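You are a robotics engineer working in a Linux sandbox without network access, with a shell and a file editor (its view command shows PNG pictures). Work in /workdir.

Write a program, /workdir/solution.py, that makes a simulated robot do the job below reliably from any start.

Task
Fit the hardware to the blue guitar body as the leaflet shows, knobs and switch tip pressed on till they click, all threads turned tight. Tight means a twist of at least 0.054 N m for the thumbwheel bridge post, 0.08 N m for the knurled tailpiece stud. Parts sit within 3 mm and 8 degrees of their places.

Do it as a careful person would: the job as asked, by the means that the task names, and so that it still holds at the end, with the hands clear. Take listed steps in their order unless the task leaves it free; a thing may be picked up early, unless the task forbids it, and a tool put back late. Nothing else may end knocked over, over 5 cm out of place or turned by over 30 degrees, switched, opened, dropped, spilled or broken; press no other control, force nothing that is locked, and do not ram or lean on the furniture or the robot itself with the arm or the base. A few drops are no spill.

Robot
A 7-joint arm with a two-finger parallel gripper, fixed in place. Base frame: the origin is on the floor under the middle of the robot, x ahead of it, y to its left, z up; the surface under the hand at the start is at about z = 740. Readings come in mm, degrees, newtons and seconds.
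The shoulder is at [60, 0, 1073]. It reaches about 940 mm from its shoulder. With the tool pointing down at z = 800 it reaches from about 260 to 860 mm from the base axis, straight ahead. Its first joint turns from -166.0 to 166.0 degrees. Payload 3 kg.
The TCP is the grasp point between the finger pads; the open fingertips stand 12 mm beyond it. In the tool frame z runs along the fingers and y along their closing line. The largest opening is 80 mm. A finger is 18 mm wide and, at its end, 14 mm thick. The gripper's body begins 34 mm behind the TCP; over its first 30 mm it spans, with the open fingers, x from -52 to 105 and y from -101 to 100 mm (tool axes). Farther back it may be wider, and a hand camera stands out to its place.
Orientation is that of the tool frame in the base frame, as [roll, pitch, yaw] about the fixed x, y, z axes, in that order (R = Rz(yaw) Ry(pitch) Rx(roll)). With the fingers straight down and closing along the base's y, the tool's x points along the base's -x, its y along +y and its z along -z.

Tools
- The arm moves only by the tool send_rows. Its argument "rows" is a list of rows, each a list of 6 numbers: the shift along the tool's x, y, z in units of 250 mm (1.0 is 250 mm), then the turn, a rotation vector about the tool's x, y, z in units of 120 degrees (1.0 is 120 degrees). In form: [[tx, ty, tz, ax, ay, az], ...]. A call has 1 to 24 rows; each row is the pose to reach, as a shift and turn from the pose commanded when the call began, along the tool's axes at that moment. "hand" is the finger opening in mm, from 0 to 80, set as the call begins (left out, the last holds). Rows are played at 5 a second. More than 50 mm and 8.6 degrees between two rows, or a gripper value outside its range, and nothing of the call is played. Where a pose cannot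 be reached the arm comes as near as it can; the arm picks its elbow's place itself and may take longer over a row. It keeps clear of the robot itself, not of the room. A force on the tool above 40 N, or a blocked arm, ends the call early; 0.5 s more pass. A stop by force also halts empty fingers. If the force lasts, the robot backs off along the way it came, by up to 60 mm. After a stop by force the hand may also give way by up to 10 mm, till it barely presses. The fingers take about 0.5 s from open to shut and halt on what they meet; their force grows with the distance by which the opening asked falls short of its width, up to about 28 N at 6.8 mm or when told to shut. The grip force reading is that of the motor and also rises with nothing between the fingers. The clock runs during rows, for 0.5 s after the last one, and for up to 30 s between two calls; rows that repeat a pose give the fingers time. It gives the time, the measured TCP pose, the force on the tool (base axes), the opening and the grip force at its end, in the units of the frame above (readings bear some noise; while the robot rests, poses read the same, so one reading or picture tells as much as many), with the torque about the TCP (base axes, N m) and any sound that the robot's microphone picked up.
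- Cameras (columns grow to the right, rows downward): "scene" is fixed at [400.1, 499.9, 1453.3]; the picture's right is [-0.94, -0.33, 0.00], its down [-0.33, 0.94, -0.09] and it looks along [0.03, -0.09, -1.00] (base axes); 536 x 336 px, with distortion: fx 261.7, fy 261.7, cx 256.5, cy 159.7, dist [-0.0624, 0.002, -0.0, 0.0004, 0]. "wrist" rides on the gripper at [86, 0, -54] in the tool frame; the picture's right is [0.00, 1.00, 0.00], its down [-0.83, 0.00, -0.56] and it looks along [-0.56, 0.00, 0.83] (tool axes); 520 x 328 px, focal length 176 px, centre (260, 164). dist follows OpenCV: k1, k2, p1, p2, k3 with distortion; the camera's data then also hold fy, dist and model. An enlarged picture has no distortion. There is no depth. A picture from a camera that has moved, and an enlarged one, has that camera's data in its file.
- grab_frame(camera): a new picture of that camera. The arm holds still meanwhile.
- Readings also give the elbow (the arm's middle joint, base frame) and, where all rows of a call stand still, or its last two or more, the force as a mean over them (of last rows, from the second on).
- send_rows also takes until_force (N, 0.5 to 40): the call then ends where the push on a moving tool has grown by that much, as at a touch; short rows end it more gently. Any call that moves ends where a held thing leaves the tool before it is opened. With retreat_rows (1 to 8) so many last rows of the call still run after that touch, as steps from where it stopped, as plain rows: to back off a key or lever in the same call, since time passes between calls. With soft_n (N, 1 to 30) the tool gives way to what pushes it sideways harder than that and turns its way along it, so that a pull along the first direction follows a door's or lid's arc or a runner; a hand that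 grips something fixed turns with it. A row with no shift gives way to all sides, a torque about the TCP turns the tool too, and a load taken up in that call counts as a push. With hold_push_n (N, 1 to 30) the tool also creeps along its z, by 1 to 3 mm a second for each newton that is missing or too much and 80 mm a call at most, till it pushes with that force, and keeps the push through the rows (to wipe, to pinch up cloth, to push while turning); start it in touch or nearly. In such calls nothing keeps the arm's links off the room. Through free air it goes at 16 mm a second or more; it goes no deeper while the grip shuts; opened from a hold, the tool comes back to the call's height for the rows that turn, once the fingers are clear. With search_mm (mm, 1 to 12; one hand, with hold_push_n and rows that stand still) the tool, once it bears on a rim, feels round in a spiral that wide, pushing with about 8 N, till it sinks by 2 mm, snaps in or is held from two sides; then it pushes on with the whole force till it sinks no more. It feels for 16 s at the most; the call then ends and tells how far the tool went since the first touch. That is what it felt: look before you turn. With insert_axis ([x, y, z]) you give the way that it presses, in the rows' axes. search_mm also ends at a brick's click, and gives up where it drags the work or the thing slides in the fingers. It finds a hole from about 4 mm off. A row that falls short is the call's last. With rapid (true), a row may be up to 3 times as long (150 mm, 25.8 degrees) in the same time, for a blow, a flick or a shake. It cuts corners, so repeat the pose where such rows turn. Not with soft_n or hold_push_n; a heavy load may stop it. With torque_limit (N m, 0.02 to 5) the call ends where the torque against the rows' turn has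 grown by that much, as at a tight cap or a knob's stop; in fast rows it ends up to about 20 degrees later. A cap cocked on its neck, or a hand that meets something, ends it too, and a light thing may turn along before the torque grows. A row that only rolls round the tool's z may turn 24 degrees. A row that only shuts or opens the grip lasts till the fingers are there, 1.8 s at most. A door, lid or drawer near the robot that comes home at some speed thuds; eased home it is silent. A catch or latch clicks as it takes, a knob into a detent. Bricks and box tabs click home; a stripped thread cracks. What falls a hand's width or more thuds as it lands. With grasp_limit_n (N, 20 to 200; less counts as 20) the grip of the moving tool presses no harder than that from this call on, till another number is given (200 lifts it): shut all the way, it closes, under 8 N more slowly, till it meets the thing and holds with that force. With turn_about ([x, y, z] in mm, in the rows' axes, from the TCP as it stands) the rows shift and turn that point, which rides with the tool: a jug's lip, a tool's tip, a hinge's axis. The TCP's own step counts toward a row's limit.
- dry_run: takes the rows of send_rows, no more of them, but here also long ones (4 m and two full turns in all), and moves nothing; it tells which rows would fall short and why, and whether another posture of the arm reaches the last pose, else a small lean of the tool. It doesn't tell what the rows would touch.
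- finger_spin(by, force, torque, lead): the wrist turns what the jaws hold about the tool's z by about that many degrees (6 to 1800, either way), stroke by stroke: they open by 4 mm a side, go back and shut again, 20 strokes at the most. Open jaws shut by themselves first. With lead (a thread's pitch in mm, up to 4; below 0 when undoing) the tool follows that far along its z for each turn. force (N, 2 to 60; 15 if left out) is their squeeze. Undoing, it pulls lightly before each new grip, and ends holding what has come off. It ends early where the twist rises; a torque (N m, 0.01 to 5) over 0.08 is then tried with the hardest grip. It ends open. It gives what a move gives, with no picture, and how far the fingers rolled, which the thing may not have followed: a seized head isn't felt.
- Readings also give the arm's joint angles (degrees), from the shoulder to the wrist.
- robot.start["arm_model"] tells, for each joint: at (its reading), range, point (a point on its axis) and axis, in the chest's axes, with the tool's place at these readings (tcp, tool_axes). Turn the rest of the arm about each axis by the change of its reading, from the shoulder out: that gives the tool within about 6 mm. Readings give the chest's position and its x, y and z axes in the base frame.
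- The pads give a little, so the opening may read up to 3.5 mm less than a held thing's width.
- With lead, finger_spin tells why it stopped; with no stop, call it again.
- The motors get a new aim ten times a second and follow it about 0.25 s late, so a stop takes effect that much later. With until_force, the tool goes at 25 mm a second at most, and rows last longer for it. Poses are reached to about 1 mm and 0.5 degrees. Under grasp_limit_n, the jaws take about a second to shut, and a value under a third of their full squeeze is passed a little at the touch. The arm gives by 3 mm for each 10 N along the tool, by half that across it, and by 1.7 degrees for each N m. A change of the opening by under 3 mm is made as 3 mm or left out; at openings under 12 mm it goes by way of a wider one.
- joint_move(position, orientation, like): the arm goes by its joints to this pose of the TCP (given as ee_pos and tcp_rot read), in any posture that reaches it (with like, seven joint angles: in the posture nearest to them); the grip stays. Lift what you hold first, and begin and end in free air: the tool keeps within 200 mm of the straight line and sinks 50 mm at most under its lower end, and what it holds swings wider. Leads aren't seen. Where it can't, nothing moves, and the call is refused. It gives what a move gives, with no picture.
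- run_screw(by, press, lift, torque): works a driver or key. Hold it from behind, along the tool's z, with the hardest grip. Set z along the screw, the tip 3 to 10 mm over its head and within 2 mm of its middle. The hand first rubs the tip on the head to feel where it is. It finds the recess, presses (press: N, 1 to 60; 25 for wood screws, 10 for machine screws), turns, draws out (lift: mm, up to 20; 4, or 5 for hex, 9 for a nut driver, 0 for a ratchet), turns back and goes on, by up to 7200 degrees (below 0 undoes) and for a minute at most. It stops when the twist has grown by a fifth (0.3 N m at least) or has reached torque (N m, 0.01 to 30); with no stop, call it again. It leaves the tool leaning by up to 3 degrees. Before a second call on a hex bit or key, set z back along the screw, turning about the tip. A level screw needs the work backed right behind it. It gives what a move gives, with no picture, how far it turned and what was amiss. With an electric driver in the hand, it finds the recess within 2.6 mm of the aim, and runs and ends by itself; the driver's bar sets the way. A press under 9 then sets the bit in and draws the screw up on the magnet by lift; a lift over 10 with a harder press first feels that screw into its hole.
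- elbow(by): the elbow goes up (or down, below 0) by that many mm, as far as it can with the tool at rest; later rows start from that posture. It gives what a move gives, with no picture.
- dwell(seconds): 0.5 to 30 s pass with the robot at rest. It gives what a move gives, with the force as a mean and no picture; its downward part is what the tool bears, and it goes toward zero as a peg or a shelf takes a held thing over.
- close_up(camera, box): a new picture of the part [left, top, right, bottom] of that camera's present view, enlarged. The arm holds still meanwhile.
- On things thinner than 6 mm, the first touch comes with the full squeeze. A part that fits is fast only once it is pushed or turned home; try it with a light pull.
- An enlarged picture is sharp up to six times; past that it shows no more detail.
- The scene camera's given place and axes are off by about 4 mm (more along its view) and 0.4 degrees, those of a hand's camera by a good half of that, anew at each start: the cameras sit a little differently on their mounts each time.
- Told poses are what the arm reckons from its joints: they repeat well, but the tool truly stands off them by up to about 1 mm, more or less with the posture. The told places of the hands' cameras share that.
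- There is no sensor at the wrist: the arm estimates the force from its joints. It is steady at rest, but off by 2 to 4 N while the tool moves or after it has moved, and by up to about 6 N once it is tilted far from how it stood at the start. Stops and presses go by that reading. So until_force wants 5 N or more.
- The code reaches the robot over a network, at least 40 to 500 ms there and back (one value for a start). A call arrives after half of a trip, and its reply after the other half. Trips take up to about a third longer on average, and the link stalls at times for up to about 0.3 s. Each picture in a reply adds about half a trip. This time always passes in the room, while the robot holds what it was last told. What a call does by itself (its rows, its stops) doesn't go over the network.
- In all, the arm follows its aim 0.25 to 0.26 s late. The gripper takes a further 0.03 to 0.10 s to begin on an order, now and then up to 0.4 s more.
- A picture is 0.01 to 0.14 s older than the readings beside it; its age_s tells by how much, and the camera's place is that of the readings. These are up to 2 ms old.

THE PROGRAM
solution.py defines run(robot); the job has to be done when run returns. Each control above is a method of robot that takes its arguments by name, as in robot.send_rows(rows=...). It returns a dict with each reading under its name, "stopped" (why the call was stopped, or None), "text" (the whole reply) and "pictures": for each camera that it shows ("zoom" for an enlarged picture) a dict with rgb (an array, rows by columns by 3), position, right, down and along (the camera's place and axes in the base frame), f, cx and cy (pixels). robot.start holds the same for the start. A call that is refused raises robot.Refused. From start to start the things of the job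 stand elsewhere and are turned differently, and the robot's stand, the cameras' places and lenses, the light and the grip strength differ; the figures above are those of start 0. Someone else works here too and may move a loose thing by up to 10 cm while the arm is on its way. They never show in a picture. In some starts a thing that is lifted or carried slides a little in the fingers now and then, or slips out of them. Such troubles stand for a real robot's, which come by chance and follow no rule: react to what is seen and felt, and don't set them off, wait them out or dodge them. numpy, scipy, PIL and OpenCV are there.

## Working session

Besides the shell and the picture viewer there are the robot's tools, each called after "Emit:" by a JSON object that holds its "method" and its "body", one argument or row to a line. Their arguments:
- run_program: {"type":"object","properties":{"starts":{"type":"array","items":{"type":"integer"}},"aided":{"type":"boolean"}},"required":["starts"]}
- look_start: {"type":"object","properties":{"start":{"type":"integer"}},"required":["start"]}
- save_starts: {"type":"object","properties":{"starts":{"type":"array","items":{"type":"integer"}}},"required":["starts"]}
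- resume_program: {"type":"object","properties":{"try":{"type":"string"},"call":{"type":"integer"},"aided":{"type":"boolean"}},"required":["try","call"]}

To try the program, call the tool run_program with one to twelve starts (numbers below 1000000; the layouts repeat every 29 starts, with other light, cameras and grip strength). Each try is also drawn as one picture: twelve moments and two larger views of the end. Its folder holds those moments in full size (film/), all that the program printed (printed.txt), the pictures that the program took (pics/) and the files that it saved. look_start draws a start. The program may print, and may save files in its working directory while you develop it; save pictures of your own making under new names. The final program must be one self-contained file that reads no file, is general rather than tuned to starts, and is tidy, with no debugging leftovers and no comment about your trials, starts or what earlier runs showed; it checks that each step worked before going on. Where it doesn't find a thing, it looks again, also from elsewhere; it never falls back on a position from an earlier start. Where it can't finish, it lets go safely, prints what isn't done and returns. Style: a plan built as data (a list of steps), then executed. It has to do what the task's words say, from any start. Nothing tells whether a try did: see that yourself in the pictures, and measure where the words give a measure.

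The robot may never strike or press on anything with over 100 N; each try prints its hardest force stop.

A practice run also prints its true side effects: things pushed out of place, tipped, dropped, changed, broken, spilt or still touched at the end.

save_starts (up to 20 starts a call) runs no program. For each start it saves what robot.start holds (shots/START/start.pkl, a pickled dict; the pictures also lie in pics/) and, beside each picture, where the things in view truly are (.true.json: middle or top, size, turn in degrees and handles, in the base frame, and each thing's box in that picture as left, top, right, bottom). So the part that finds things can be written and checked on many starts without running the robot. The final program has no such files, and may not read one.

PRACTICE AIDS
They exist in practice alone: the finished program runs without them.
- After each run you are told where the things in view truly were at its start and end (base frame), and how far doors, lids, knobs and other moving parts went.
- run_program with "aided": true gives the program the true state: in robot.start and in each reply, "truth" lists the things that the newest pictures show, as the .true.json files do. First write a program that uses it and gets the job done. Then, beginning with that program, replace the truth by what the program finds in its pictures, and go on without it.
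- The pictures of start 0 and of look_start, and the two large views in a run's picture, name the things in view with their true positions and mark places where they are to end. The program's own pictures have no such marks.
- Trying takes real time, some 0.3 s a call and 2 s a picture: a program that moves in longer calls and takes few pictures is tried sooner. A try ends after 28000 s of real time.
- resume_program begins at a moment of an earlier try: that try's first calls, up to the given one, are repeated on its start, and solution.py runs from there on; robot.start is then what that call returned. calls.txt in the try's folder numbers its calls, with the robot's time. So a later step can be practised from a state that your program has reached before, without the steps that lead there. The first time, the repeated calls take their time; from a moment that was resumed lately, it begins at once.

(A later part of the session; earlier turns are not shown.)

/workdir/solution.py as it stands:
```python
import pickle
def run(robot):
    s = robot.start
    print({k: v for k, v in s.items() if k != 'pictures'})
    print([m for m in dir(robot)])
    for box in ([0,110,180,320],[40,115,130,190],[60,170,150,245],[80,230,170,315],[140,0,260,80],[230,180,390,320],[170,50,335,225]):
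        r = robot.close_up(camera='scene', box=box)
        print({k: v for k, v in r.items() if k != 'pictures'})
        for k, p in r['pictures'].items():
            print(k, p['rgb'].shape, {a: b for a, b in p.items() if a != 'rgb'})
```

View /tmp/ov0.png

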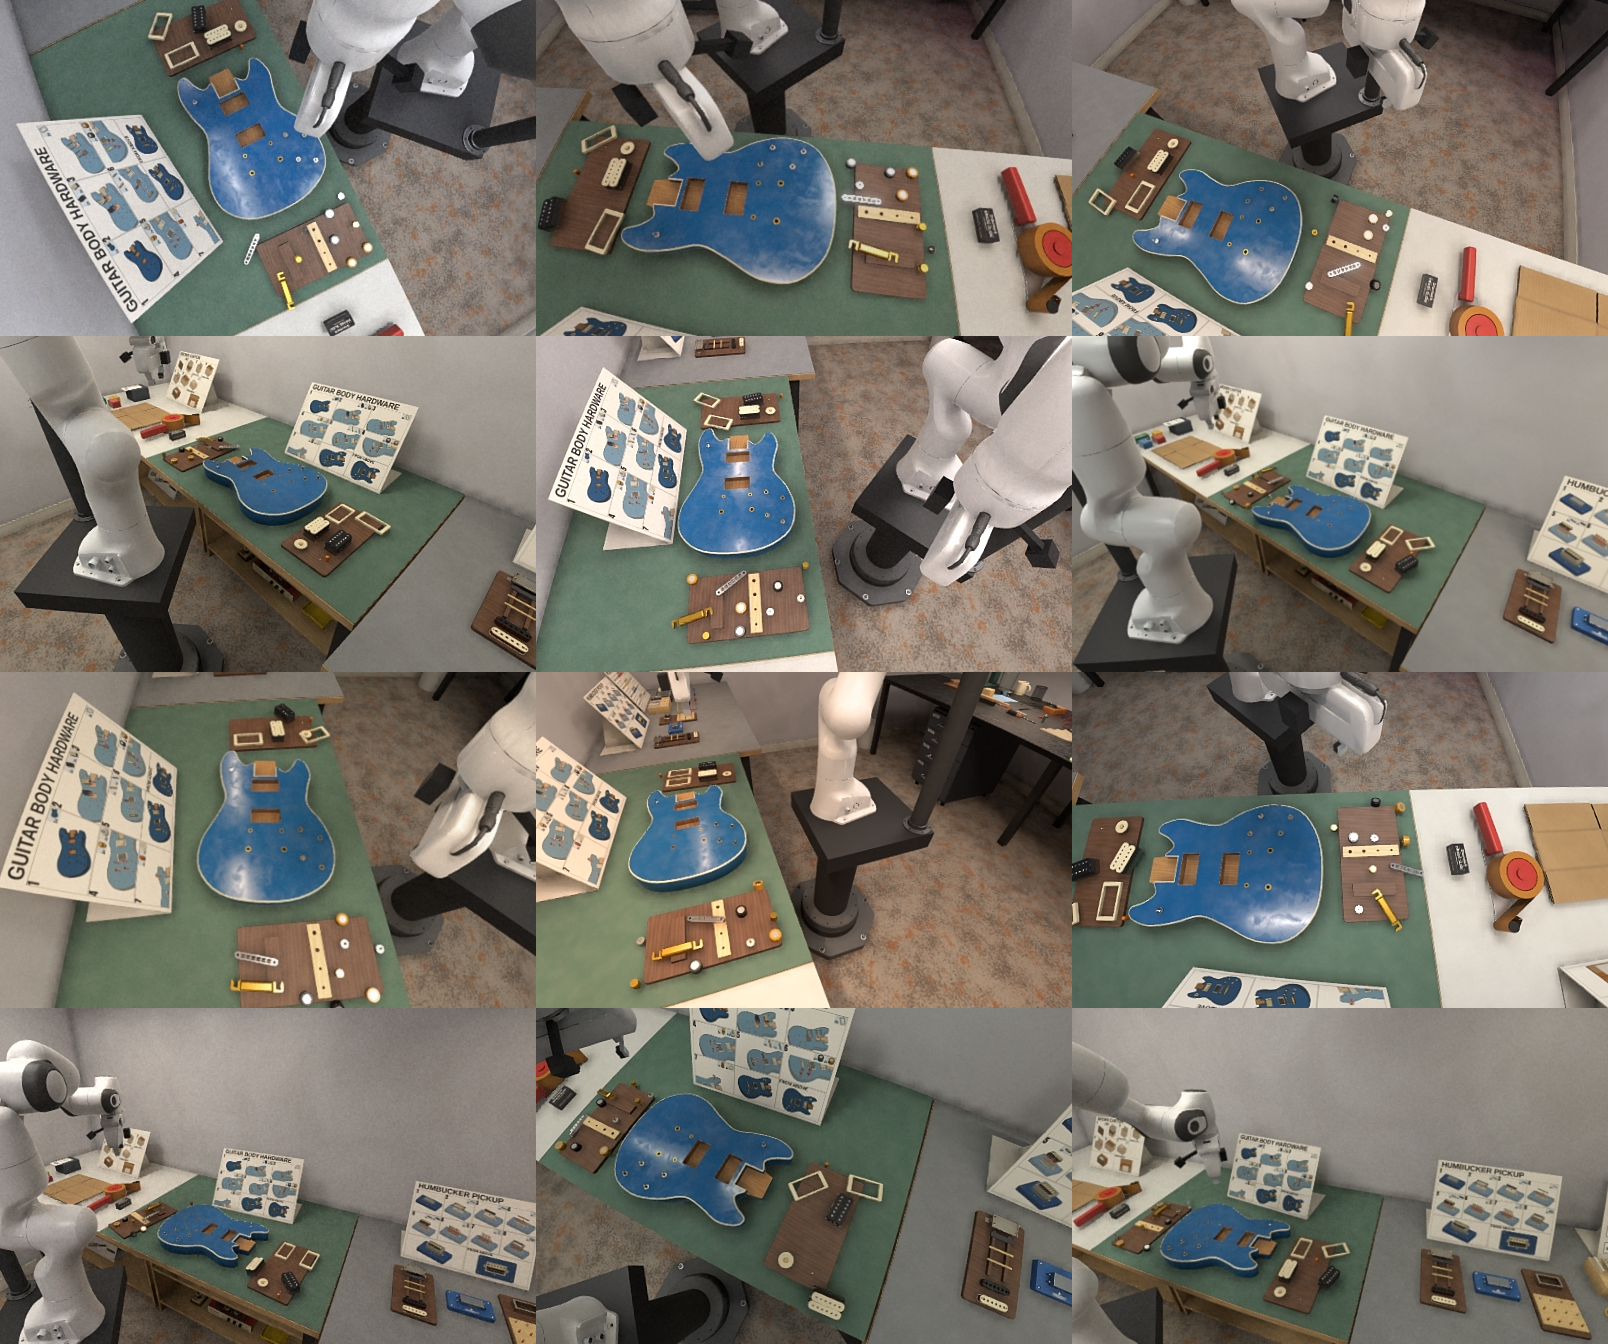

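```bash
cd /workdir; cat > /tmp/tr.py <<'EOF'
import pickle, numpy as np, json
short={'blue guitar body':'BODY','cream humbucker':'hbC','black humbucker':'hbB','pickup ring':'ring','guitar bridge':'bridge','gold tailpiece':'tail','switch washer':'wash','thumbwheel bridge post':'post','knurled tailpiece stud':'stud','gold volume knob':'kG','black tone knob':'kB'}
names=set()
for s in range(20):
    T=[]
    for c in ('scene','wrist'):
        for t in json.load(open(f'shots/{s}/pics/000_{c}.true.json'))['things']:
            if not any(u['name']==t['name'] and u['centre']==t['centre'] for u in T): T.append(t)
    out=[]
    for t in T:
        names.add((t['name'],tuple(t['size'])))
        n=short.get(t['name'],t['name'])
        c=t['centre']
        if n=='BODY': out.append(f"BODY{c} y{t['yaw']}")
        else: out.append(f"{n}(r{np.hypot(c[0],c[1]):.0f},z{t['foot_top_z'][0]:.0f}-{t['foot_top_z'][1]:.0f}"+(f",T{t['tilt']})" if t['tilt'] else ")"))
    print(s,' '.join(out))
print(names)
EOF
python3 /tmp/tr.py
```

```text
0 BODY[457.0, 379.0, 771.0] y-44.0 hbC(r654,z749-777) ring(r754,z749-756) hbB(r717,z749-777) ring(r830,z740-764,T10) bridge(r754,z740-753) tail(r774,z749-761) wash(r597,z757-759) post(r486,z740-764) stud(r686,z749-772) post(r622,z743-773,T49) stud(r526,z749-772) kG(r564,z749-763) kB(r543,z749-763) kG(r618,z749-763) kB(r591,z749-763)
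1 BODY[385.0, 444.0, 771.0] y-45.0 hbC(r606,z749-777) ring(r721,z749-756) hbB(r758,z740-781,T14) ring(r576,z740-758,T11) bridge(r645,z749-762) tail(r750,z757-769) wash(r544,z757-759) post(r615,z749-773) stud(r757,z749-772) post(r808,z731-763,T120) stud(r821,z749-772) kG(r656,z749-763) kB(r624,z749-763) kG(r682,z749-763) kB(r554,z740-754)
2 BODY[424.0, 406.0, 771.0] y-42.0 hbC(r575,z749-777) ring(r675,z749-756) hbB(r665,z739-784,T21) ring(r779,z740-760,T9) bridge(r664,z749-772,T9) tail(r787,z740-767,T9) wash(r518,z757-759) post(r593,z749-773) stud(r560,z740-763,T180) post(r693,z749-773) stud(r563,z740-763) kG(r559,z749-763) kB(r474,z735-769,T85) kG(r595,z749-763) kB(r716,z738-766,T29)
3 BODY[377.0, 359.0, 771.0] y133.0 hbC(r543,z749-777) ring(r642,z749-756) hbB(r586,z749-777) ring(r717,z749-756) bridge(r654,z745-773,T18) tail(r705,z740-772,T18) wash(r487,z757-759) post(r612,z749-773) stud(r563,z749-772) post(r626,z749-773) stud(r523,z749-772) kG(r488,z749-763) kB(r718,z749-763) kG(r519,z749-763) kB(r587,z749-763)
4 BODY[455.0, 390.0, 771.0] y-47.0 hbC(r657,z749-777) ring(r743,z749-756) hbB(r680,z749-777) ring(r841,z749-756) bridge(r665,z749-773,T8) tail(r779,z743-770,T8) wash(r601,z757-759) post(r618,z749-773) stud(r762,z749-772) post(r543,z749-773) stud(r487,z740-763) kG(r751,z749-763) kB(r571,z749-763) kG(r670,z749-763) kB(r696,z749-763)
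5 BODY[448.0, 365.0, 771.0] y143.0 hbC(r654,z749-777) ring(r754,z749-756) hbB(r724,z749-777) ring(r822,z749-756) bridge(r704,z757-770) tail(r796,z749-761) wash(r598,z757-759) stud(r718,z749-772) post(r587,z740-764) stud(r701,z749-772) kG(r620,z749-763) kB(r517,z740-764,T26) kG(r502,z735-769,T85) kB(r579,z749-763) bridge parts board(r653,z740-757)
6 BODY[591.0, 385.0, 771.0] y-50.0 hbC(r779,z749-777) ring(r847,z749-756) hbB(r808,z749-777) ring(r678,z749-756) bridge(r762,z748-774,T8) tail(r777,z747-773,T8) wash(r699,z757-759) post(r519,z740-764) stud(r624,z749-772) post(r584,z749-773) stud(r798,z740-763) kG(r586,z749-763) kB(r657,z739-764,T24) kG(r567,z749-763) kB(r700,z749-763)
7 BODY[521.0, -16.0, 771.0] y-88.0 hbC(r543,z749-777) ring(r643,z749-756) hbB(r583,z749-777) ring(r679,z749-756) bridge(r586,z749-773,T8) tail(r667,z757-769) wash(r485,z757-759) post(r712,z740-764) stud(r498,z749-772) post(r569,z749-773) stud(r759,z740-763) kG(r531,z749-763) kB(r522,z749-763) kG(r442,z740-763,T25) kB(r664,z749-763)
8 BODY[494.0, 426.0, 771.0] y-47.0 hbC(r694,z749-777) ring(r798,z749-756) hbB(r775,z749-777) ring(r895,z740-761,T8) bridge(r761,z740-769,T11) tail(r816,z745-771,T8) wash(r638,z757-759) post(r657,z749-773) stud(r592,z740-763) post(r790,z749-773) stud(r722,z749-772) kG(r704,z735-769,T85) kB(r579,z738-766,T27) kG(r628,z739-764,T23) kB(r632,z749-763)
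9 BODY[500.0, 288.0, 771.0] y-45.0 hbC(r624,z739-779,T20) ring(r768,z749-756) hbB(r711,z749-777) ring(r827,z749-756) bridge(r559,z756-770) tail(r635,z757-769) wash(r624,z757-759) post(r656,z749-773) stud(r497,z749-772) post(r640,z749-773) stud(r725,z740-763) kG(r487,z749-763) kB(r427,z735-769,T85) kG(r469,z738-765,T27) kB(r528,z749-763)
10 BODY[359.0, -359.0, 771.0] y-135.0 hbC(r538,z739-780,T23) ring(r628,z749-756) hbB(r652,z749-777) ring(r743,z740-760,T7) bridge(r610,z740-767,T30) tail(r702,z740-774,T13) wash(r487,z757-759) post(r673,z749-773) stud(r729,z740-763) post(r591,z749-773) stud(r647,z749-772) kG(r551,z749-763) kB(r528,z749-763) kG(r492,z749-763) kB(r668,z749-763)
11 BODY[397.0, 314.0, 771.0] y-43.0 hbC(r558,z749-777) ring(r654,z749-756) hbB(r660,z740-779,T12) ring(r742,z740-763,T9) bridge(r682,z739-767,T12) tail(r641,z757-769) wash(r507,z757-759) kG(r471,z749-763) kB(r427,z738-765,T23) kG(r689,z749-763) kB(r564,z749-763) switch tip(r660,z749-766) hardware leaflet(r839,z740-1005) bridge parts board(r566,z740-757) pickup parts board(r609,z740-761)
12 BODY[465.0, -3.0, 771.0] y-92.0 hbC(r495,z749-777) ring(r590,z749-756) hbB(r567,z749-777) ring(r650,z740-765,T10) bridge(r602,z749-762) tail(r610,z757-769) wash(r444,z757-759) post(r525,z749-773) stud(r438,z740-763) post(r549,z749-773) stud(r458,z749-772) kG(r700,z736-771,T49) kB(r481,z749-763) kG(r552,z749-763) kB(r421,z749-763)
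13 BODY[337.0, 354.0, 771.0] y-43.0 hbC(r551,z739-780,T20) ring(r554,z749-756) hbB(r606,z749-777) ring(r681,z749-756) bridge(r587,z749-762) tail(r723,z749-761) wash(r481,z757-759) post(r693,z749-773) stud(r507,z749-772) post(r743,z733-762,T120) stud(r453,z740-763,T180) kG(r535,z749-763) kB(r662,z737-768,T37) kG(r670,z749-763) kB(r508,z749-763)
14 BODY[491.0, 2.0, 771.0] y-90.0 hbC(r526,z749-777) ring(r630,z749-756) hbB(r601,z740-781,T11) ring(r625,z749-756) bridge(r578,z756-769) tail(r711,z746-770,T18) wash(r466,z757-759) post(r694,z749-773) stud(r506,z749-772) post(r593,z740-764) stud(r432,z740-763) kG(r542,z740-754) kB(r505,z749-763) kG(r465,z749-763) kB(r651,z749-763)
15 BODY[326.0, 359.0, 771.0] y136.0 hbC(r530,z740-783,T12) ring(r664,z749-756) hbB(r516,z749-777) ring(r683,z749-756) bridge(r619,z749-776,T9) tail(r638,z749-761) wash(r489,z757-759) kG(r522,z749-763) kB(r541,z749-763) kG(r794,z740-754) kB(r500,z749-763) switch tip(r632,z738-751,T89) pickup parts board(r596,z740-761)
16 BODY[324.0, -324.0, 771.0] y-135.0 hbC(r502,z749-777) ring(r632,z749-756) hbB(r609,z740-783,T12) ring(r688,z740-761,T11) bridge(r549,z756-770,T1) tail(r633,z740-778,T16) wash(r449,z757-759) post(r448,z749-773) stud(r661,z737-758,T90) stud(r680,z740-763) kG(r487,z749-763) kB(r419,z749-763) kG(r555,z749-763) kB(r476,z749-763) bridge parts board(r552,z740-757)
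17 BODY[448.0, 313.0, 771.0] y-45.0 hbC(r641,z749-777) ring(r739,z749-756) hbB(r685,z749-777) ring(r776,z749-756) bridge(r679,z749-762) tail(r631,z740-767,T14) wash(r586,z757-759) post(r696,z749-773) stud(r525,z749-772) post(r737,z740-764) stud(r749,z740-763) kG(r439,z749-763) kB(r463,z749-763) kG(r541,z740-754) kB(r475,z740-764,T27)
18 BODY[499.0, 473.0, 771.0] y-45.0 hbC(r673,z749-777) ring(r778,z749-756) hbB(r753,z740-785,T13) ring(r876,z740-760,T9) bridge(r813,z749-762) tail(r833,z746-773,T8) wash(r612,z757-759) post(r743,z740-764) stud(r721,z749-772) post(r688,z738-758,T90) stud(r681,z749-772) kG(r633,z749-763) kB(r683,z749-763) kG(r718,z749-763) kB(r641,z739-766,T31)
19 BODY[391.0, 396.0, 771.0] y-43.0 hbC(r585,z749-777) ring(r709,z749-756) hbB(r637,z749-777) ring(r764,z749-756) bridge(r724,z746-770,T8) tail(r485,z749-761) wash(r527,z757-759) post(r700,z734-764,T49) stud(r653,z749-772) post(r564,z731-763,T120) stud(r741,z749-772) kG(r580,z749-763) kB(r670,z749-763) kG(r627,z749-763) kB(r529,z749-763)
{('guitar bridge', (14.0, 88.0, 13.0)), ('black humbucker', (38.0, 70.0, 28.0)), ('pickup ring', (49.0, 91.0, 7.0)), ('cream humbucker', (38.0, 70.0, 28.0)), ('knurled tailpiece stud', (15.0, 15.0, 24.0)), ('thumbwheel bridge post', (17.0, 17.0, 24.0)), ('switch washer', (34.0, 34.0, 2.0)), ('gold tailpiece', (18.0, 102.0, 12.0)), ('bridge parts board', (150.0, 280.0, 17.0)), ('blue guitar body', (432.0, 311.0, 62.0)), ('pickup parts board', (150.0, 280.0, 21.0)), ('gold volume knob', (25.0, 25.0, 14.0)), ('hardware leaflet', (420.0, 193.0, 265.0)), ('black tone knob', (25.0, 25.0, 14.0)), ('switch tip', (10.0, 10.0, 17.0))}
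```

```bash
cd /workdir; mkdir -p dev; cat > dev/base0.py <<'EOF'
import numpy as np, pickle, cv2
from scipy.spatial.transform import Rotation as Rot
def Rof(r): return Rot.from_euler('xyz', r['tcp_rot'], degrees=True).as_matrix()
def down(yaw, pitch=0.0):
    """tool x at yaw, fingers down; pitch about tool y"""
    return Rot.from_euler('xyz',[180,0,yaw],degrees=True).as_matrix() @ Rot.from_euler('y',pitch,degrees=True).as_matrix()
class Arm:
    def __init__(s, robot):
        s.r=robot; s.last=robot.start
    @property
    def p(s): return np.array(s.last['ee_pos'],float)
    @property
    def R(s): return Rof(s.last)
    def call(s,name,**k):
        r=getattr(s.r,name)(**k)
        if 'ee_pos' in r: s.last=r
        return r
    def go(s,p,R=None,step=45,ang=8,**k):
        R=s.R if R is None else R
        while True:
            d=s.R.T@(np.array(p,float)-s.p); w=Rot.from_matrix(s.R.T@R).as_rotvec(degrees=True)
            n=int(max(1,np.ceil(np.linalg.norm(d)/step),np.ceil(np.linalg.norm(w)/ang)))
            rows=[list(d*i/n/250)+list(w*i/n/120) for i in range(1,min(n,24)+1)]
            r=s.call('send_rows',rows=rows,**k)
            if n<=24 or r['stopped']: return r
def brief(r): return {k:v for k,v in r.items() if k not in('pictures','truth','text','chest position','chest axes','arm_model')}
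EOF
cat dev/base0.py > solution.py; cat >> solution.py <<'EOF'
def run(robot):
    a=Arm(robot)
    r=a.go([400,380,1000],down(45,20)); print(r['text'], list(r['pictures']))
    r=a.go([470,450,960],down(45,25)); print(r['text'])
    print(robot.grab_frame(camera='wrist')['text'])
    r=a.go([470,450,960],down(45,-25)); print(r['text'])
    r=a.go([450,430,1000],down(135,0)); print(r['text'])
    r=a.go([450,430,1000],down(225,0)); print(r['text'])
    r=a.go([500,480,980],down(225,-20)); print(r['text'])
    print(robot.grab_frame(camera='wrist')['text'])
EOF
```

```text
(no output)
```

```bash
cd /workdir; cat dev/base0.py > solution.py; cat >> solution.py <<'EOF'
def run(robot):
    a=Arm(robot)
    r=a.go([520,480,1020],down(225,-10)); print(r['text'], list(r['pictures']))
    r=robot.grab_frame(camera='wrist'); print(r['text'], list(r['pictures']), list(r))
    for j in range(3):
        for i in range(4):
            robot.close_up(camera='wrist', box=[80+i*90-5,20+j*70-5,80+i*90+110,20+j*70+70])
EOF
```

```text
(no output)
```

Emit:
{"method": "run_program", "body": {
  "starts": [0]
}}

```text
start 0: the program ran to its end; ended at 8 s after 14 calls; force stops 0; side effects: none; picture: runs/003_start0/film.png
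truly, at the start (base frame, mm): blue guitar body middle [457.0, 379.0, 771.0], turned -44.0 degrees; cream humbucker middle [638.0, 144.0, 763.0], turned -45.0 degrees; pickup ring middle [719.0, 226.0, 752.0], turned -45.0 degrees; black humbucker middle [708.0, 111.0, 763.0], turned 25.0 degrees; pickup ring middle [814.0, 160.0, 752.0], turned -171.0 degrees; guitar bridge middle [353.0, 666.0, 746.0], turned 177.0 degrees; gold tailpiece middle [232.0, 738.0, 755.0], turned -142.0 degrees; switch washer middle [590.0, 88.0, 758.0], turned -45.0 degrees; thumbwheel bridge post middle [172.0, 455.0, 752.0], turned 22.0 degrees; knurled tailpiece stud middle [232.0, 646.0, 761.0], turned -58.0 degrees; thumbwheel bridge post middle [238.0, 575.0, 758.0], turned 71.0 degrees; knurled tailpiece stud middle [118.0, 513.0, 761.0], turned -52.0 degrees; gold volume knob middle [65.0, 560.0, 756.0], turned -175.0 degrees; black tone knob middle [190.0, 509.0, 756.0], turned 28.0 degrees; gold volume knob middle [93.0, 611.0, 756.0], turned -37.0 degrees; black tone knob middle [155.0, 570.0, 756.0], turned -120.0 degrees
truly, at the end (base frame, mm): blue guitar body middle [457.0, 379.0, 771.0], turned -44.0 degrees; pickup ring middle [719.0, 226.0, 752.0], turned -45.0 degrees; black humbucker middle [708.0, 111.0, 763.0], turned 25.0 degrees; pickup ring middle [814.0, 160.0, 752.0], turned -171.0 degrees; guitar bridge middle [353.0, 666.0, 746.0], turned 177.0 degrees; gold tailpiece middle [232.0, 738.0, 755.0], turned -142.0 degrees; thumbwheel bridge post middle [172.0, 455.0, 752.0], turned 22.0 degrees; knurled tailpiece stud middle [232.0, 646.0, 761.0], turned -58.0 degrees; thumbwheel bridge post middle [238.0, 575.0, 758.0], turned 71.0 degrees; knurled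 tailpiece stud middle [118.0, 513.0, 761.0], turned -52.0 degrees; gold volume knob middle [65.0, 560.0, 756.0], turned -175.0 degrees; black tone knob middle [190.0, 509.0, 756.0], turned 28.0 degrees; gold volume knob middle [93.0, 611.0, 756.0], turned -37.0 degrees; black tone knob middle [155.0, 570.0, 756.0], turned -120.0 degrees; hardware leaflet middle [657.0, 626.0, 873.0], turned -37.0 degrees; bridge parts board middle [194.0, 613.0, 748.0], turned -46.0 degrees
t: 1.9
ee_pos: [520.3, 479.8, 1020.1]
tcp_rot: [179.8, 9.8, -134.9]
contact_force: [1.2, 0.7, 1.1]
torque: [-0.05, -0.05, -0.12]
width: 80.0
grip_force: 0.0
joint angles: [45.4, 17.9, 0.9, 105.0, -0.3, 47.3, 1.2]
elbow: [182.9, 126.0, 1348.1]
joints allow a turn about the tool's z of: [120.0, -220.0]
chest position: [-0.0, -0.1, 1073.0]
chest axes: [[1.0, 0.0, 0.0], [0.0, 1.0, 0.0], [0.0, 0.0, 1.0]] []
taken ['wrist'] ['stopped', 'text', 'taken', 'pictures']
```

```bash
cd /workdir; ls runs/003_start0/pics; cat runs/003_start0/pics/003_zoom.json; cat runs/003_start0/calls.txt | head -5
```

```text
000_scene.json
000_scene.png
000_wrist.json
000_wrist.png
002_wrist.json
002_wrist.png
003_zoom.json
003_zoom.png
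004_zoom.json
004_zoom.png
005_zoom.json
005_zoom.png
006_zoom.json
006_zoom.png
007_zoom.json
007_zoom.png
008_zoom.json
008_zoom.png
009_zoom.json
009_zoom.png
011_zoom.json
011_zoom.png
012_zoom.json
012_zoom.png
013_zoom.json
013_zoom.png
014_zoom.json
014_zoom.png
015_zoom.json
015_zoom.png
{"position": [454.1, 413.2, 1058.0], "right": [-0.7056, 0.7086, 0.0053], "down": [0.5105, 0.503, 0.6975], "along": [0.4916, 0.4949, -0.7166], "f": 768.6, "cx": 817.6, "cy": 651.6, "age_s": 0.021}1 1.9 s send_rows
2 2.2 s grab_frame
3 2.6 s close_up
4 3.0 s close_up
5 3.5 s close_up
```

View /workdir/runs/003_start0/pics/001_wrist.png

```text
The path /workdir/runs/003_start0/pics/001_wrist.png does not exist. Please provide a valid path.
```

```bash
cd /workdir; cat > dev/pio.py <<'EOF'
import json, numpy as np, cv2, glob, os
from PIL import Image
def load(path):
    path=path.rsplit('.',1)[0] if path.endswith(('.png','.json')) else path
    d=json.load(open(path+'.json')); d={k:(np.array(v,float) if isinstance(v,list) else v) for k,v in d.items()}
    d['rgb']=np.array(Image.open(path+'.png').convert('RGB')); return d
def save(path,im): Image.fromarray(np.clip(im,0,255).astype(np.uint8)).save(path)
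def tile(ims,cols):
    H=max(i.shape[0] for i in ims);W=max(i.shape[1] for i in ims); rows=(len(ims)+cols-1)//cols
    out=np.zeros((H*rows,W*cols,3),np.uint8)
    for j,im in enumerate(ims):
        if im.ndim==2: im=np.dstack([im]*3)
        out[(j//cols)*H:(j//cols)*H+im.shape[0],(j%cols)*W:(j%cols)*W+im.shape[1]]=np.clip(im,0,255)
    return out
EOF
cat > /tmp/m.py <<'EOF'
import sys; sys.path.insert(0,'/workdir/dev')
from pio import *
fs=sorted(glob.glob('runs/003_start0/pics/*zoom.png'))
F=770; out=np.zeros((1300,1900,3),np.uint8); cx,cy=900,660
for f in fs:
    p=load(f); s=F/p['f']
    M=np.array([[s,0,cx-s*p['cx']],[0,s,cy-s*p['cy']]])
    w=cv2.warpAffine(p['rgb'],M,(1900,1300),flags=cv2.INTER_CUBIC); m=cv2.warpAffine(np.ones(p['rgb'].shape[:2],np.uint8),M,(1900,1300),flags=cv2.INTER_NEAREST)
    m=cv2.erode(m,np.ones((5,5)))>0
    out[m]=w[m]
save('/tmp/a.png',out)
EOF
python3 /tmp/m.py
```

```text
(no output)
```

View /tmp/a.png

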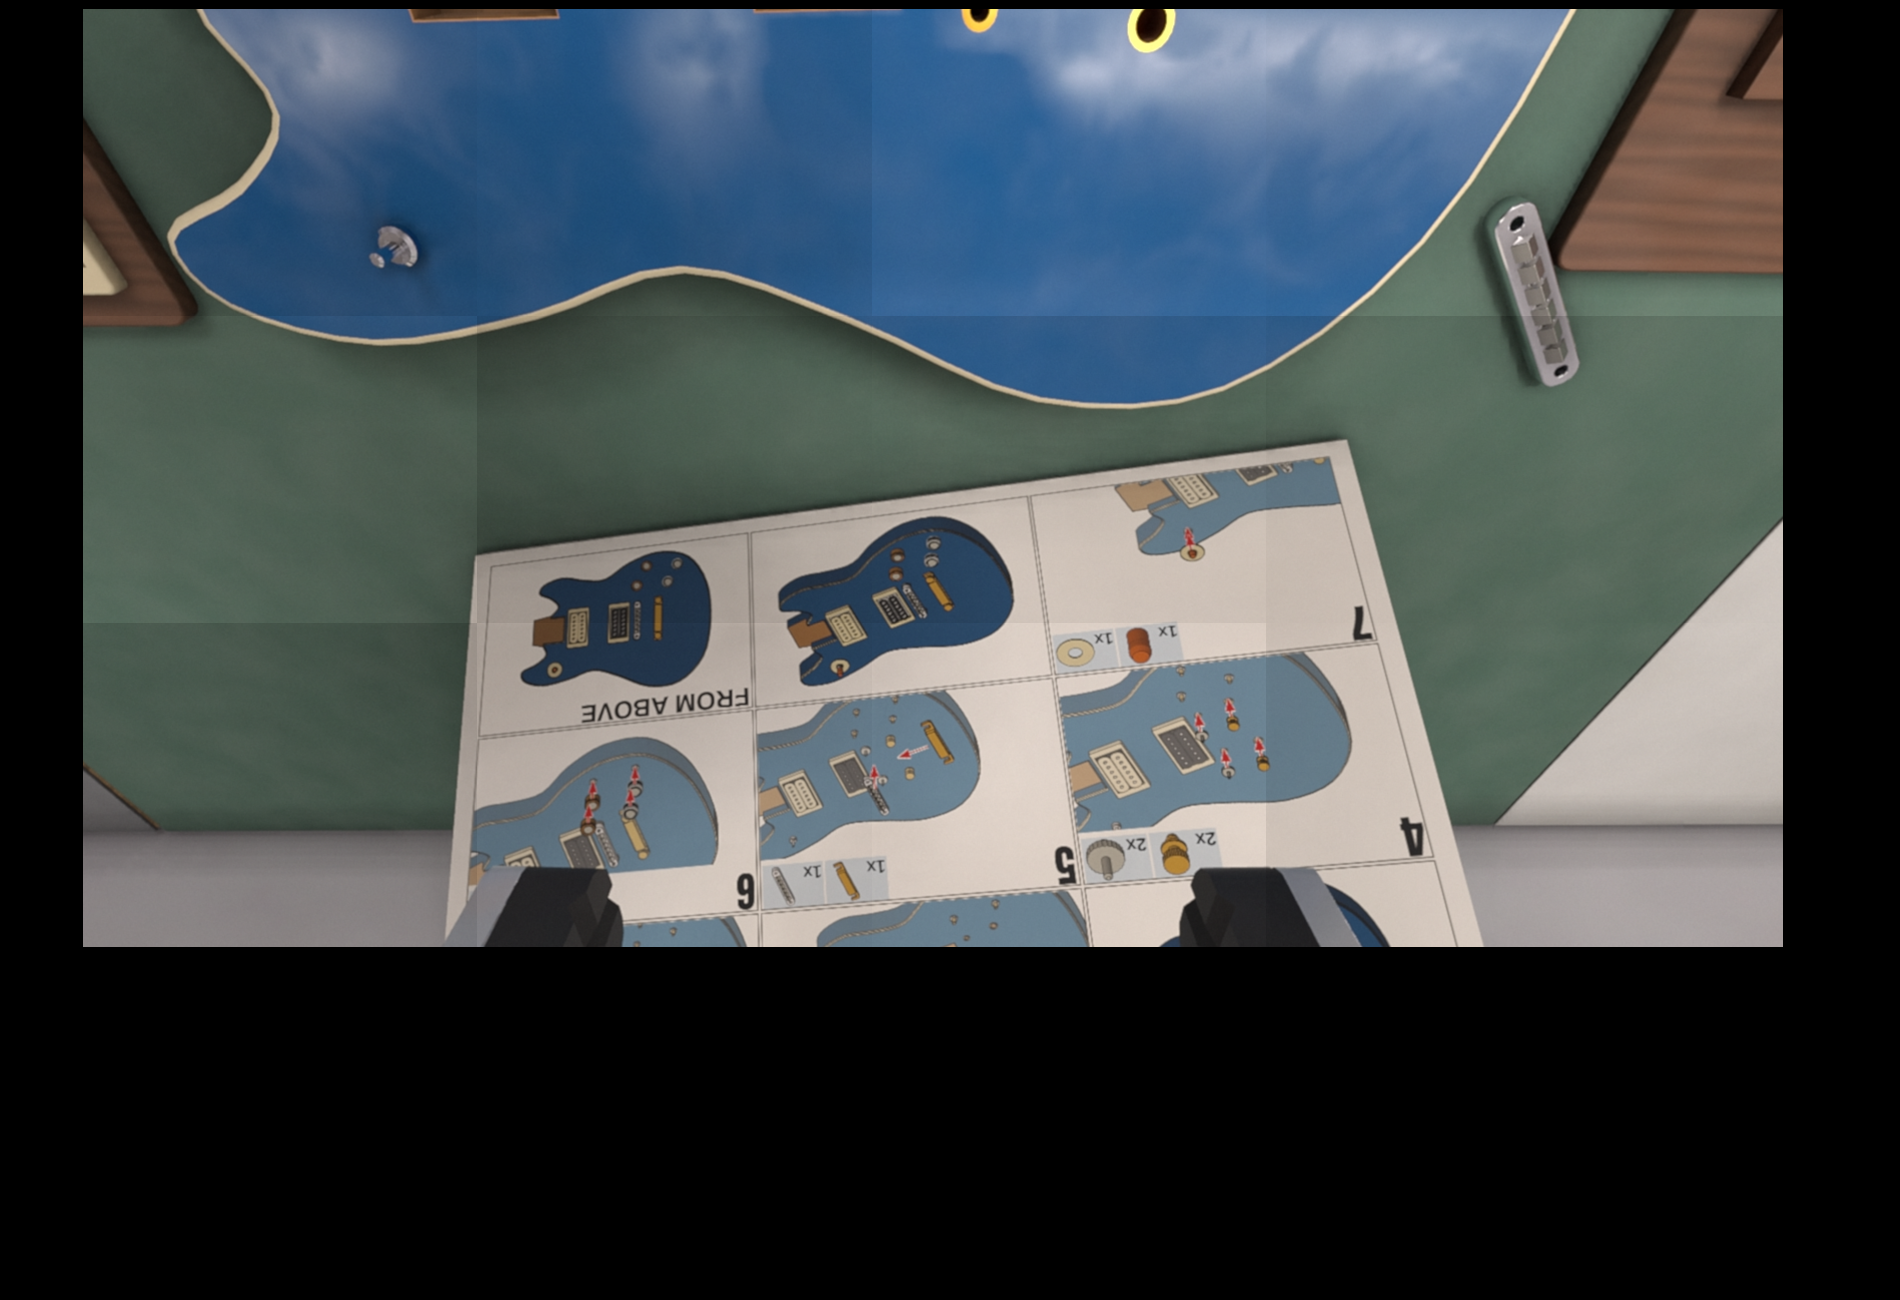

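```bash
cd /workdir; cat dev/base0.py > solution.py; cat >> solution.py <<'EOF'
def run(robot):
    a=Arm(robot)
    n=np.array([.602,.799,0]); u=np.array([.799,-.602,0]); z=np.array([0,0,1.])
    up=.454*n+.891*z; N=-.891*n+.454*z
    b=np.array([599,549,740.])
    R=down(233,-22)
    for h in (225,140,55):
        c=b+up*h+N*200+up*30
        a.go(c-R@np.array([86,0,-54]),R)
        w=robot.grab_frame(camera='wrist')['pictures']['wrist']
        for k in (-135,0,135):
            q=b+up*h+u*k-w['position']
            x=w['cx']+w['f']*(q@w['right'])/(q@w['along']); y=w['cy']+w['f']*(q@w['down'])/(q@w['along'])
            robot.close_up(camera='wrist', box=[int(x-68),int(y-43),int(x+68),int(y+43)])
EOF
```

```text
(no output)
```

Emit:
{"method": "run_program", "body": {
  "starts": [0]
}}

```text
start 0: the program ran to its end; ended at 10 s after 15 calls; force stops 0; side effects: none; picture: runs/004_start0/film.png
truly, at the start (base frame, mm): blue guitar body middle [457.0, 379.0, 771.0], turned -44.0 degrees; cream humbucker middle [638.0, 144.0, 763.0], turned -45.0 degrees; pickup ring middle [719.0, 226.0, 752.0], turned -45.0 degrees; black humbucker middle [708.0, 111.0, 763.0], turned 25.0 degrees; pickup ring middle [814.0, 160.0, 752.0], turned -171.0 degrees; guitar bridge middle [353.0, 666.0, 746.0], turned 177.0 degrees; gold tailpiece middle [232.0, 738.0, 755.0], turned -142.0 degrees; switch washer middle [590.0, 88.0, 758.0], turned -45.0 degrees; thumbwheel bridge post middle [172.0, 455.0, 752.0], turned 22.0 degrees; knurled tailpiece stud middle [232.0, 646.0, 761.0], turned -58.0 degrees; thumbwheel bridge post middle [238.0, 575.0, 758.0], turned 71.0 degrees; knurled tailpiece stud middle [118.0, 513.0, 761.0], turned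 -52.0 degrees; gold volume knob middle [65.0, 560.0, 756.0], turned -175.0 degrees; black tone knob middle [190.0, 509.0, 756.0], turned 28.0 degrees; gold volume knob middle [93.0, 611.0, 756.0], turned -37.0 degrees; black tone knob middle [155.0, 570.0, 756.0], turned -120.0 degrees
truly, at the end (base frame, mm): blue guitar body middle [457.0, 379.0, 771.0], turned -44.0 degrees; cream humbucker middle [638.0, 144.0, 763.0], turned -45.0 degrees; pickup ring middle [719.0, 226.0, 752.0], turned -45.0 degrees; black humbucker middle [708.0, 111.0, 763.0], turned 25.0 degrees; pickup ring middle [814.0, 160.0, 752.0], turned -171.0 degrees; guitar bridge middle [353.0, 666.0, 746.0], turned 177.0 degrees; gold tailpiece middle [232.0, 738.0, 755.0], turned -142.0 degrees; switch washer middle [590.0, 88.0, 758.0], turned -45.0 degrees; thumbwheel bridge post middle [172.0, 455.0, 752.0], turned 22.0 degrees; knurled tailpiece stud middle [232.0, 646.0, 761.0], turned -58.0 degrees; thumbwheel bridge post middle [238.0, 575.0, 758.0], turned 71.0 degrees; knurled tailpiece stud middle [118.0, 513.0, 761.0], turned -52.0 degrees; gold volume knob middle [65.0, 560.0, 756.0], turned -175.0 degrees; black tone knob middle [190.0, 509.0, 756.0], turned 28.0 degrees; gold volume knob middle [93.0, 611.0, 756.0], turned -37.0 degrees; black tone knob middle [155.0, 570.0, 756.0], turned -120.0 degrees
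```

```bash
cd /workdir; python3 -c "
import sys; sys.path.insert(0,'dev')
from pio import *
fs=sorted(glob.glob('runs/004_start0/pics/*zoom.png'))
save('/tmp/a.png',tile([load(f)['rgb'][::-1,::-1] for f in fs],3))"
```

```text
(no output)
```

View /tmp/a.png

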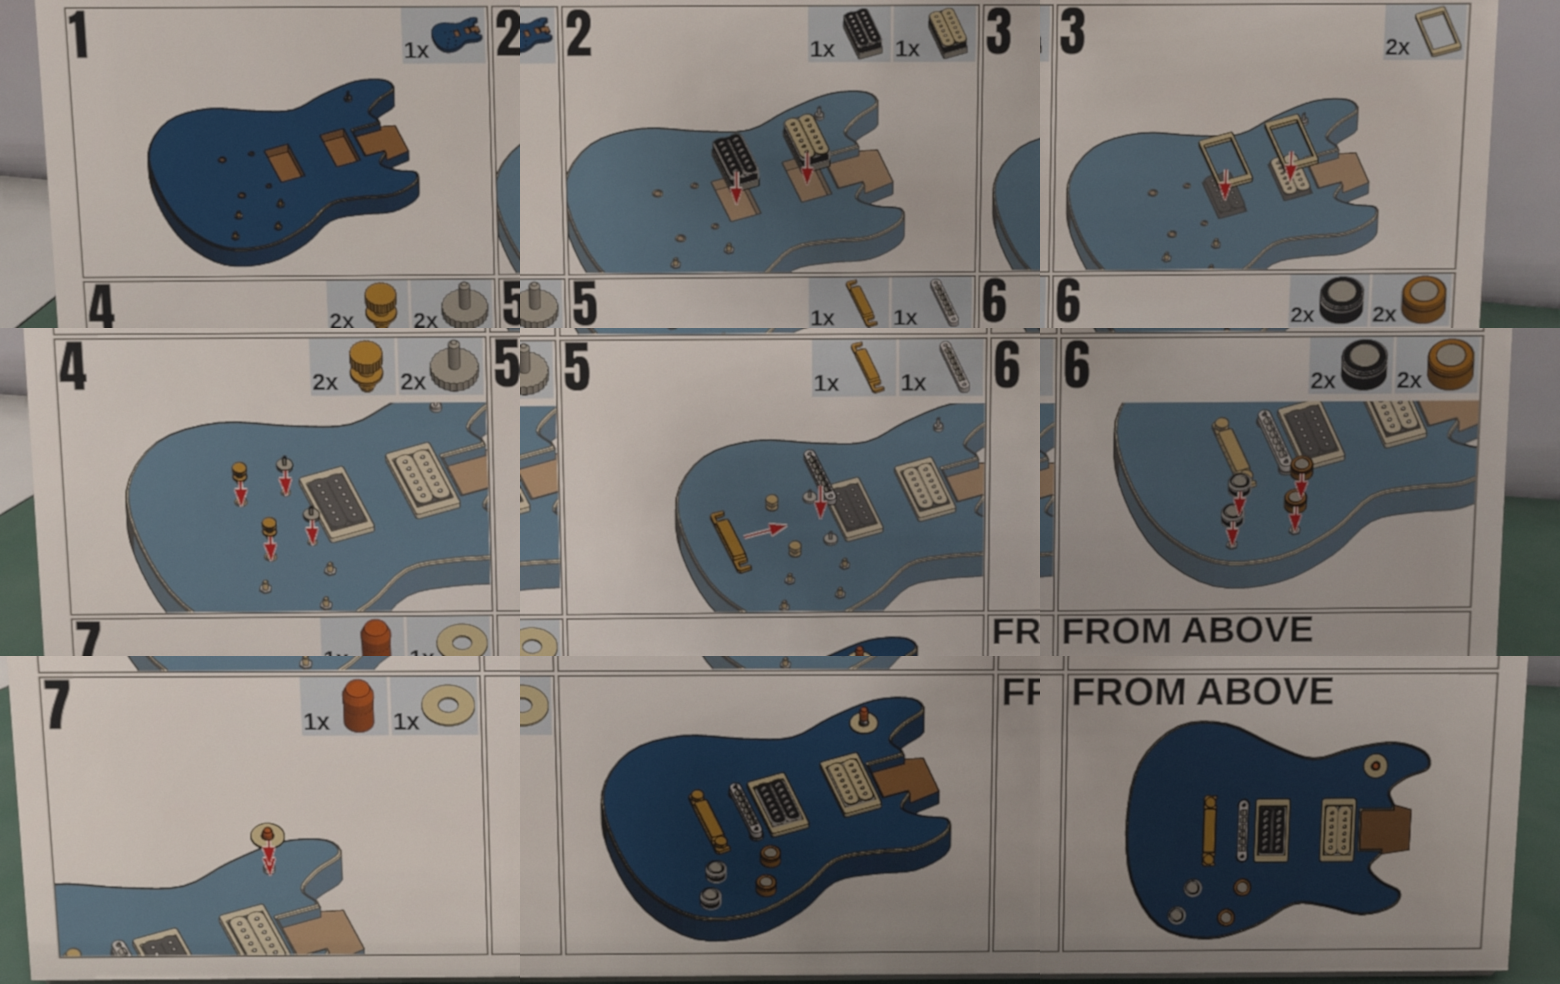

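```bash
cd /workdir; which gcc g++ cc clang; python3 --version; pip list 2>/dev/null | head -40; lscpu | grep -E "Model name|Flags" | cut -c1-300
cat dev/base0.py > solution.py; cat >> solution.py <<'EOF'
import time
CAM=np.array([86,0,-54.])
def px(w,q):
    q=q-w['position']; return w['cx']+w['f']*(q@w['right'])/(q@w['along']), w['cy']+w['f']*(q@w['down'])/(q@w['along']), q@w['along']
def run(robot):
    a=Arm(robot); log=[]
    w0=robot.start['pictures']['wrist']; R0=a.R; p0=a.p
    def cam():
        M=a.R@R0.T
        return dict(position=a.p+M@(w0['position']-p0),right=M@w0['right'],down=M@w0['down'],along=M@w0['along'],f=w0['f'],cx=w0['cx'],cy=w0['cy'])
    def snap(tag,q,span):
        x,y,d=px(cam(),np.array(q,float)); h=max(43.4,span/2*176/d); v=h*328/520
        x=np.clip(x,h,520-h); y=np.clip(y,v,328-v)
        r=robot.close_up(camera='wrist',box=[float(x-h),float(y-v),float(x+h),float(y+v)])
        log.append((tag,r['pictures']['zoom'],brief(a.last)))
    def view(tag,q,span,yaw,off,dist,pitch=0):
        R=down(yaw,pitch); q=np.array(q,float); e=down(yaw)[:,0]
        c=q+dist*(np.cos(np.radians(off))*np.array([0,0,1.])+np.sin(np.radians(off))*e)
        a.go(c-R@CAM,R); snap(tag,q,span)
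    T=robot.start['truth']; t0=time.time()
    snap('fing',a.p+a.R@np.array([0,0,10]),130)
    for o in (40,20,0):
        a.call('send_rows',rows=[[0]*6]*3,hand=o); print(o,a.last['width'],a.last['grip_force']); snap('fing',a.p+a.R@np.array([0,0,10]),70)
    a.call('send_rows',rows=[[0]*6]*3,hand=80)
    B=np.array([457,379,785.]); u=np.array([np.cos(np.radians(-44)),np.sin(np.radians(-44)),0]); v=np.array([-u[1],u[0],0])
    for yaw in (136,226,316):
        view('body',B,480,yaw,20,330)
        view('bush',B-45*u,170,yaw,10,170)
        view('bush',B-45*u,170,yaw,40,170)
        view('pots',B-60*u-95*v,150,yaw,30,160)
        view('cav',B+70*u,200,yaw,25,190)
    for k,(nm,q,span) in enumerate([('hbC',[638,144,770],110),('ring',[719,226,752],130),('wash',[590,88,758],60),('tip',[600,148,748],60),
            ('post',[172,455,752],50),('post',[238,575,758],50),('stud',[232,646,761],50),('kG',[93,611,756],50),('kB',[155,570,756],50),('bridge',[353,666,746],120),('tail',[232,738,755],140)]):
        az=np.degrees(np.arctan2(q[1],q[0]))
        view(nm,q,span,az+180,0,150)
        view(nm,q,span,az+180,45,150)
        view(nm,q,span,az+130,62,170,-20)
    pickle.dump(log,open('log.pkl','wb'))
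    print(time.time()-t0)
EOF
```

```text
Python 3.13.15
which: no gcc in (/usr/local/sbin:/usr/local/bin:/usr/sbin:/usr/bin:/sbin:/bin)
which: no g++ in (/usr/local/sbin:/usr/local/bin:/usr/sbin:/usr/bin:/sbin:/bin)
which: no cc in (/usr/local/sbin:/usr/local/bin:/usr/sbin:/usr/bin:/sbin:/bin)
which: no clang in (/usr/local/sbin:/usr/local/bin:/usr/sbin:/usr/bin:/sbin:/bin)
bash: lscpu: command not found
```

Emit:
{"method": "run_program", "body": {
  "starts": [0],
  "aided": true
}}

```text
start 0: the program ran to its end; ended at 130 s after 104 calls; force stops 0; side effects: none; picture: runs/005_start0/film.png
truly, at the start (base frame, mm): blue guitar body middle [457.0, 379.0, 771.0], turned -44.0 degrees; cream humbucker middle [638.0, 144.0, 763.0], turned -45.0 degrees; pickup ring middle [719.0, 226.0, 752.0], turned -45.0 degrees; black humbucker middle [708.0, 111.0, 763.0], turned 25.0 degrees; pickup ring middle [814.0, 160.0, 752.0], turned -171.0 degrees; guitar bridge middle [353.0, 666.0, 746.0], turned 177.0 degrees; gold tailpiece middle [232.0, 738.0, 755.0], turned -142.0 degrees; switch washer middle [590.0, 88.0, 758.0], turned -45.0 degrees; thumbwheel bridge post middle [172.0, 455.0, 752.0], turned 22.0 degrees; knurled tailpiece stud middle [232.0, 646.0, 761.0], turned -58.0 degrees; thumbwheel bridge post middle [238.0, 575.0, 758.0], turned 71.0 degrees; knurled tailpiece stud middle [118.0, 513.0, 761.0], turned -52.0 degrees; gold volume knob middle [65.0, 560.0, 756.0], turned -175.0 degrees; black tone knob middle [190.0, 509.0, 756.0], turned 28.0 degrees; gold volume knob middle [93.0, 611.0, 756.0], turned -37.0 degrees; black tone knob middle [155.0, 570.0, 756.0], turned -120.0 degrees
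truly, at the end (base frame, mm): blue guitar body middle [457.0, 379.0, 771.0], turned -44.0 degrees; cream humbucker middle [638.0, 144.0, 763.0], turned -45.0 degrees; pickup ring middle [719.0, 226.0, 752.0], turned -45.0 degrees; black humbucker middle [708.0, 111.0, 763.0], turned 25.0 degrees; pickup ring middle [814.0, 160.0, 752.0], turned -171.0 degrees; guitar bridge middle [353.0, 666.0, 746.0], turned 177.0 degrees; gold tailpiece middle [232.0, 738.0, 755.0], turned -142.0 degrees; switch washer middle [590.0, 88.0, 758.0], turned -45.0 degrees; thumbwheel bridge post middle [172.0, 455.0, 752.0], turned 22.0 degrees; knurled tailpiece stud middle [232.0, 646.0, 761.0], turned -58.0 degrees; thumbwheel bridge post middle [238.0, 575.0, 758.0], turned 71.0 degrees; knurled tailpiece stud middle [118.0, 513.0, 761.0], turned -52.0 degrees; gold volume knob middle [65.0, 560.0, 756.0], turned -175.0 degrees; black tone knob middle [190.0, 509.0, 756.0], turned 28.0 degrees; gold volume knob middle [93.0, 611.0, 756.0], turned -37.0 degrees; black tone knob middle [155.0, 570.0, 756.0], turned -120.0 degrees
40 40.0 0.2
20 19.9 0.0
0 0.0 22.2
128.18062114715576
```

```bash
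cd /workdir; ls runs/005_start0; python3 -c "
import sys,pickle; sys.path.insert(0,'dev')
from pio import *
L=pickle.load(open('runs/005_start0/log.pkl','rb'))
save('/tmp/a.png',tile([l[1]['rgb'] for l in L[19:34]],3))
save('/tmp/b.png',tile([l[1]['rgb'] for l in L[34:]],3))
save('/tmp/c.png',tile([l[1]['rgb'] for l in L[:12]],3))
"
```

```text
calls.txt
film
film.png
log.pkl
pics
printed.txt
solution.py
```

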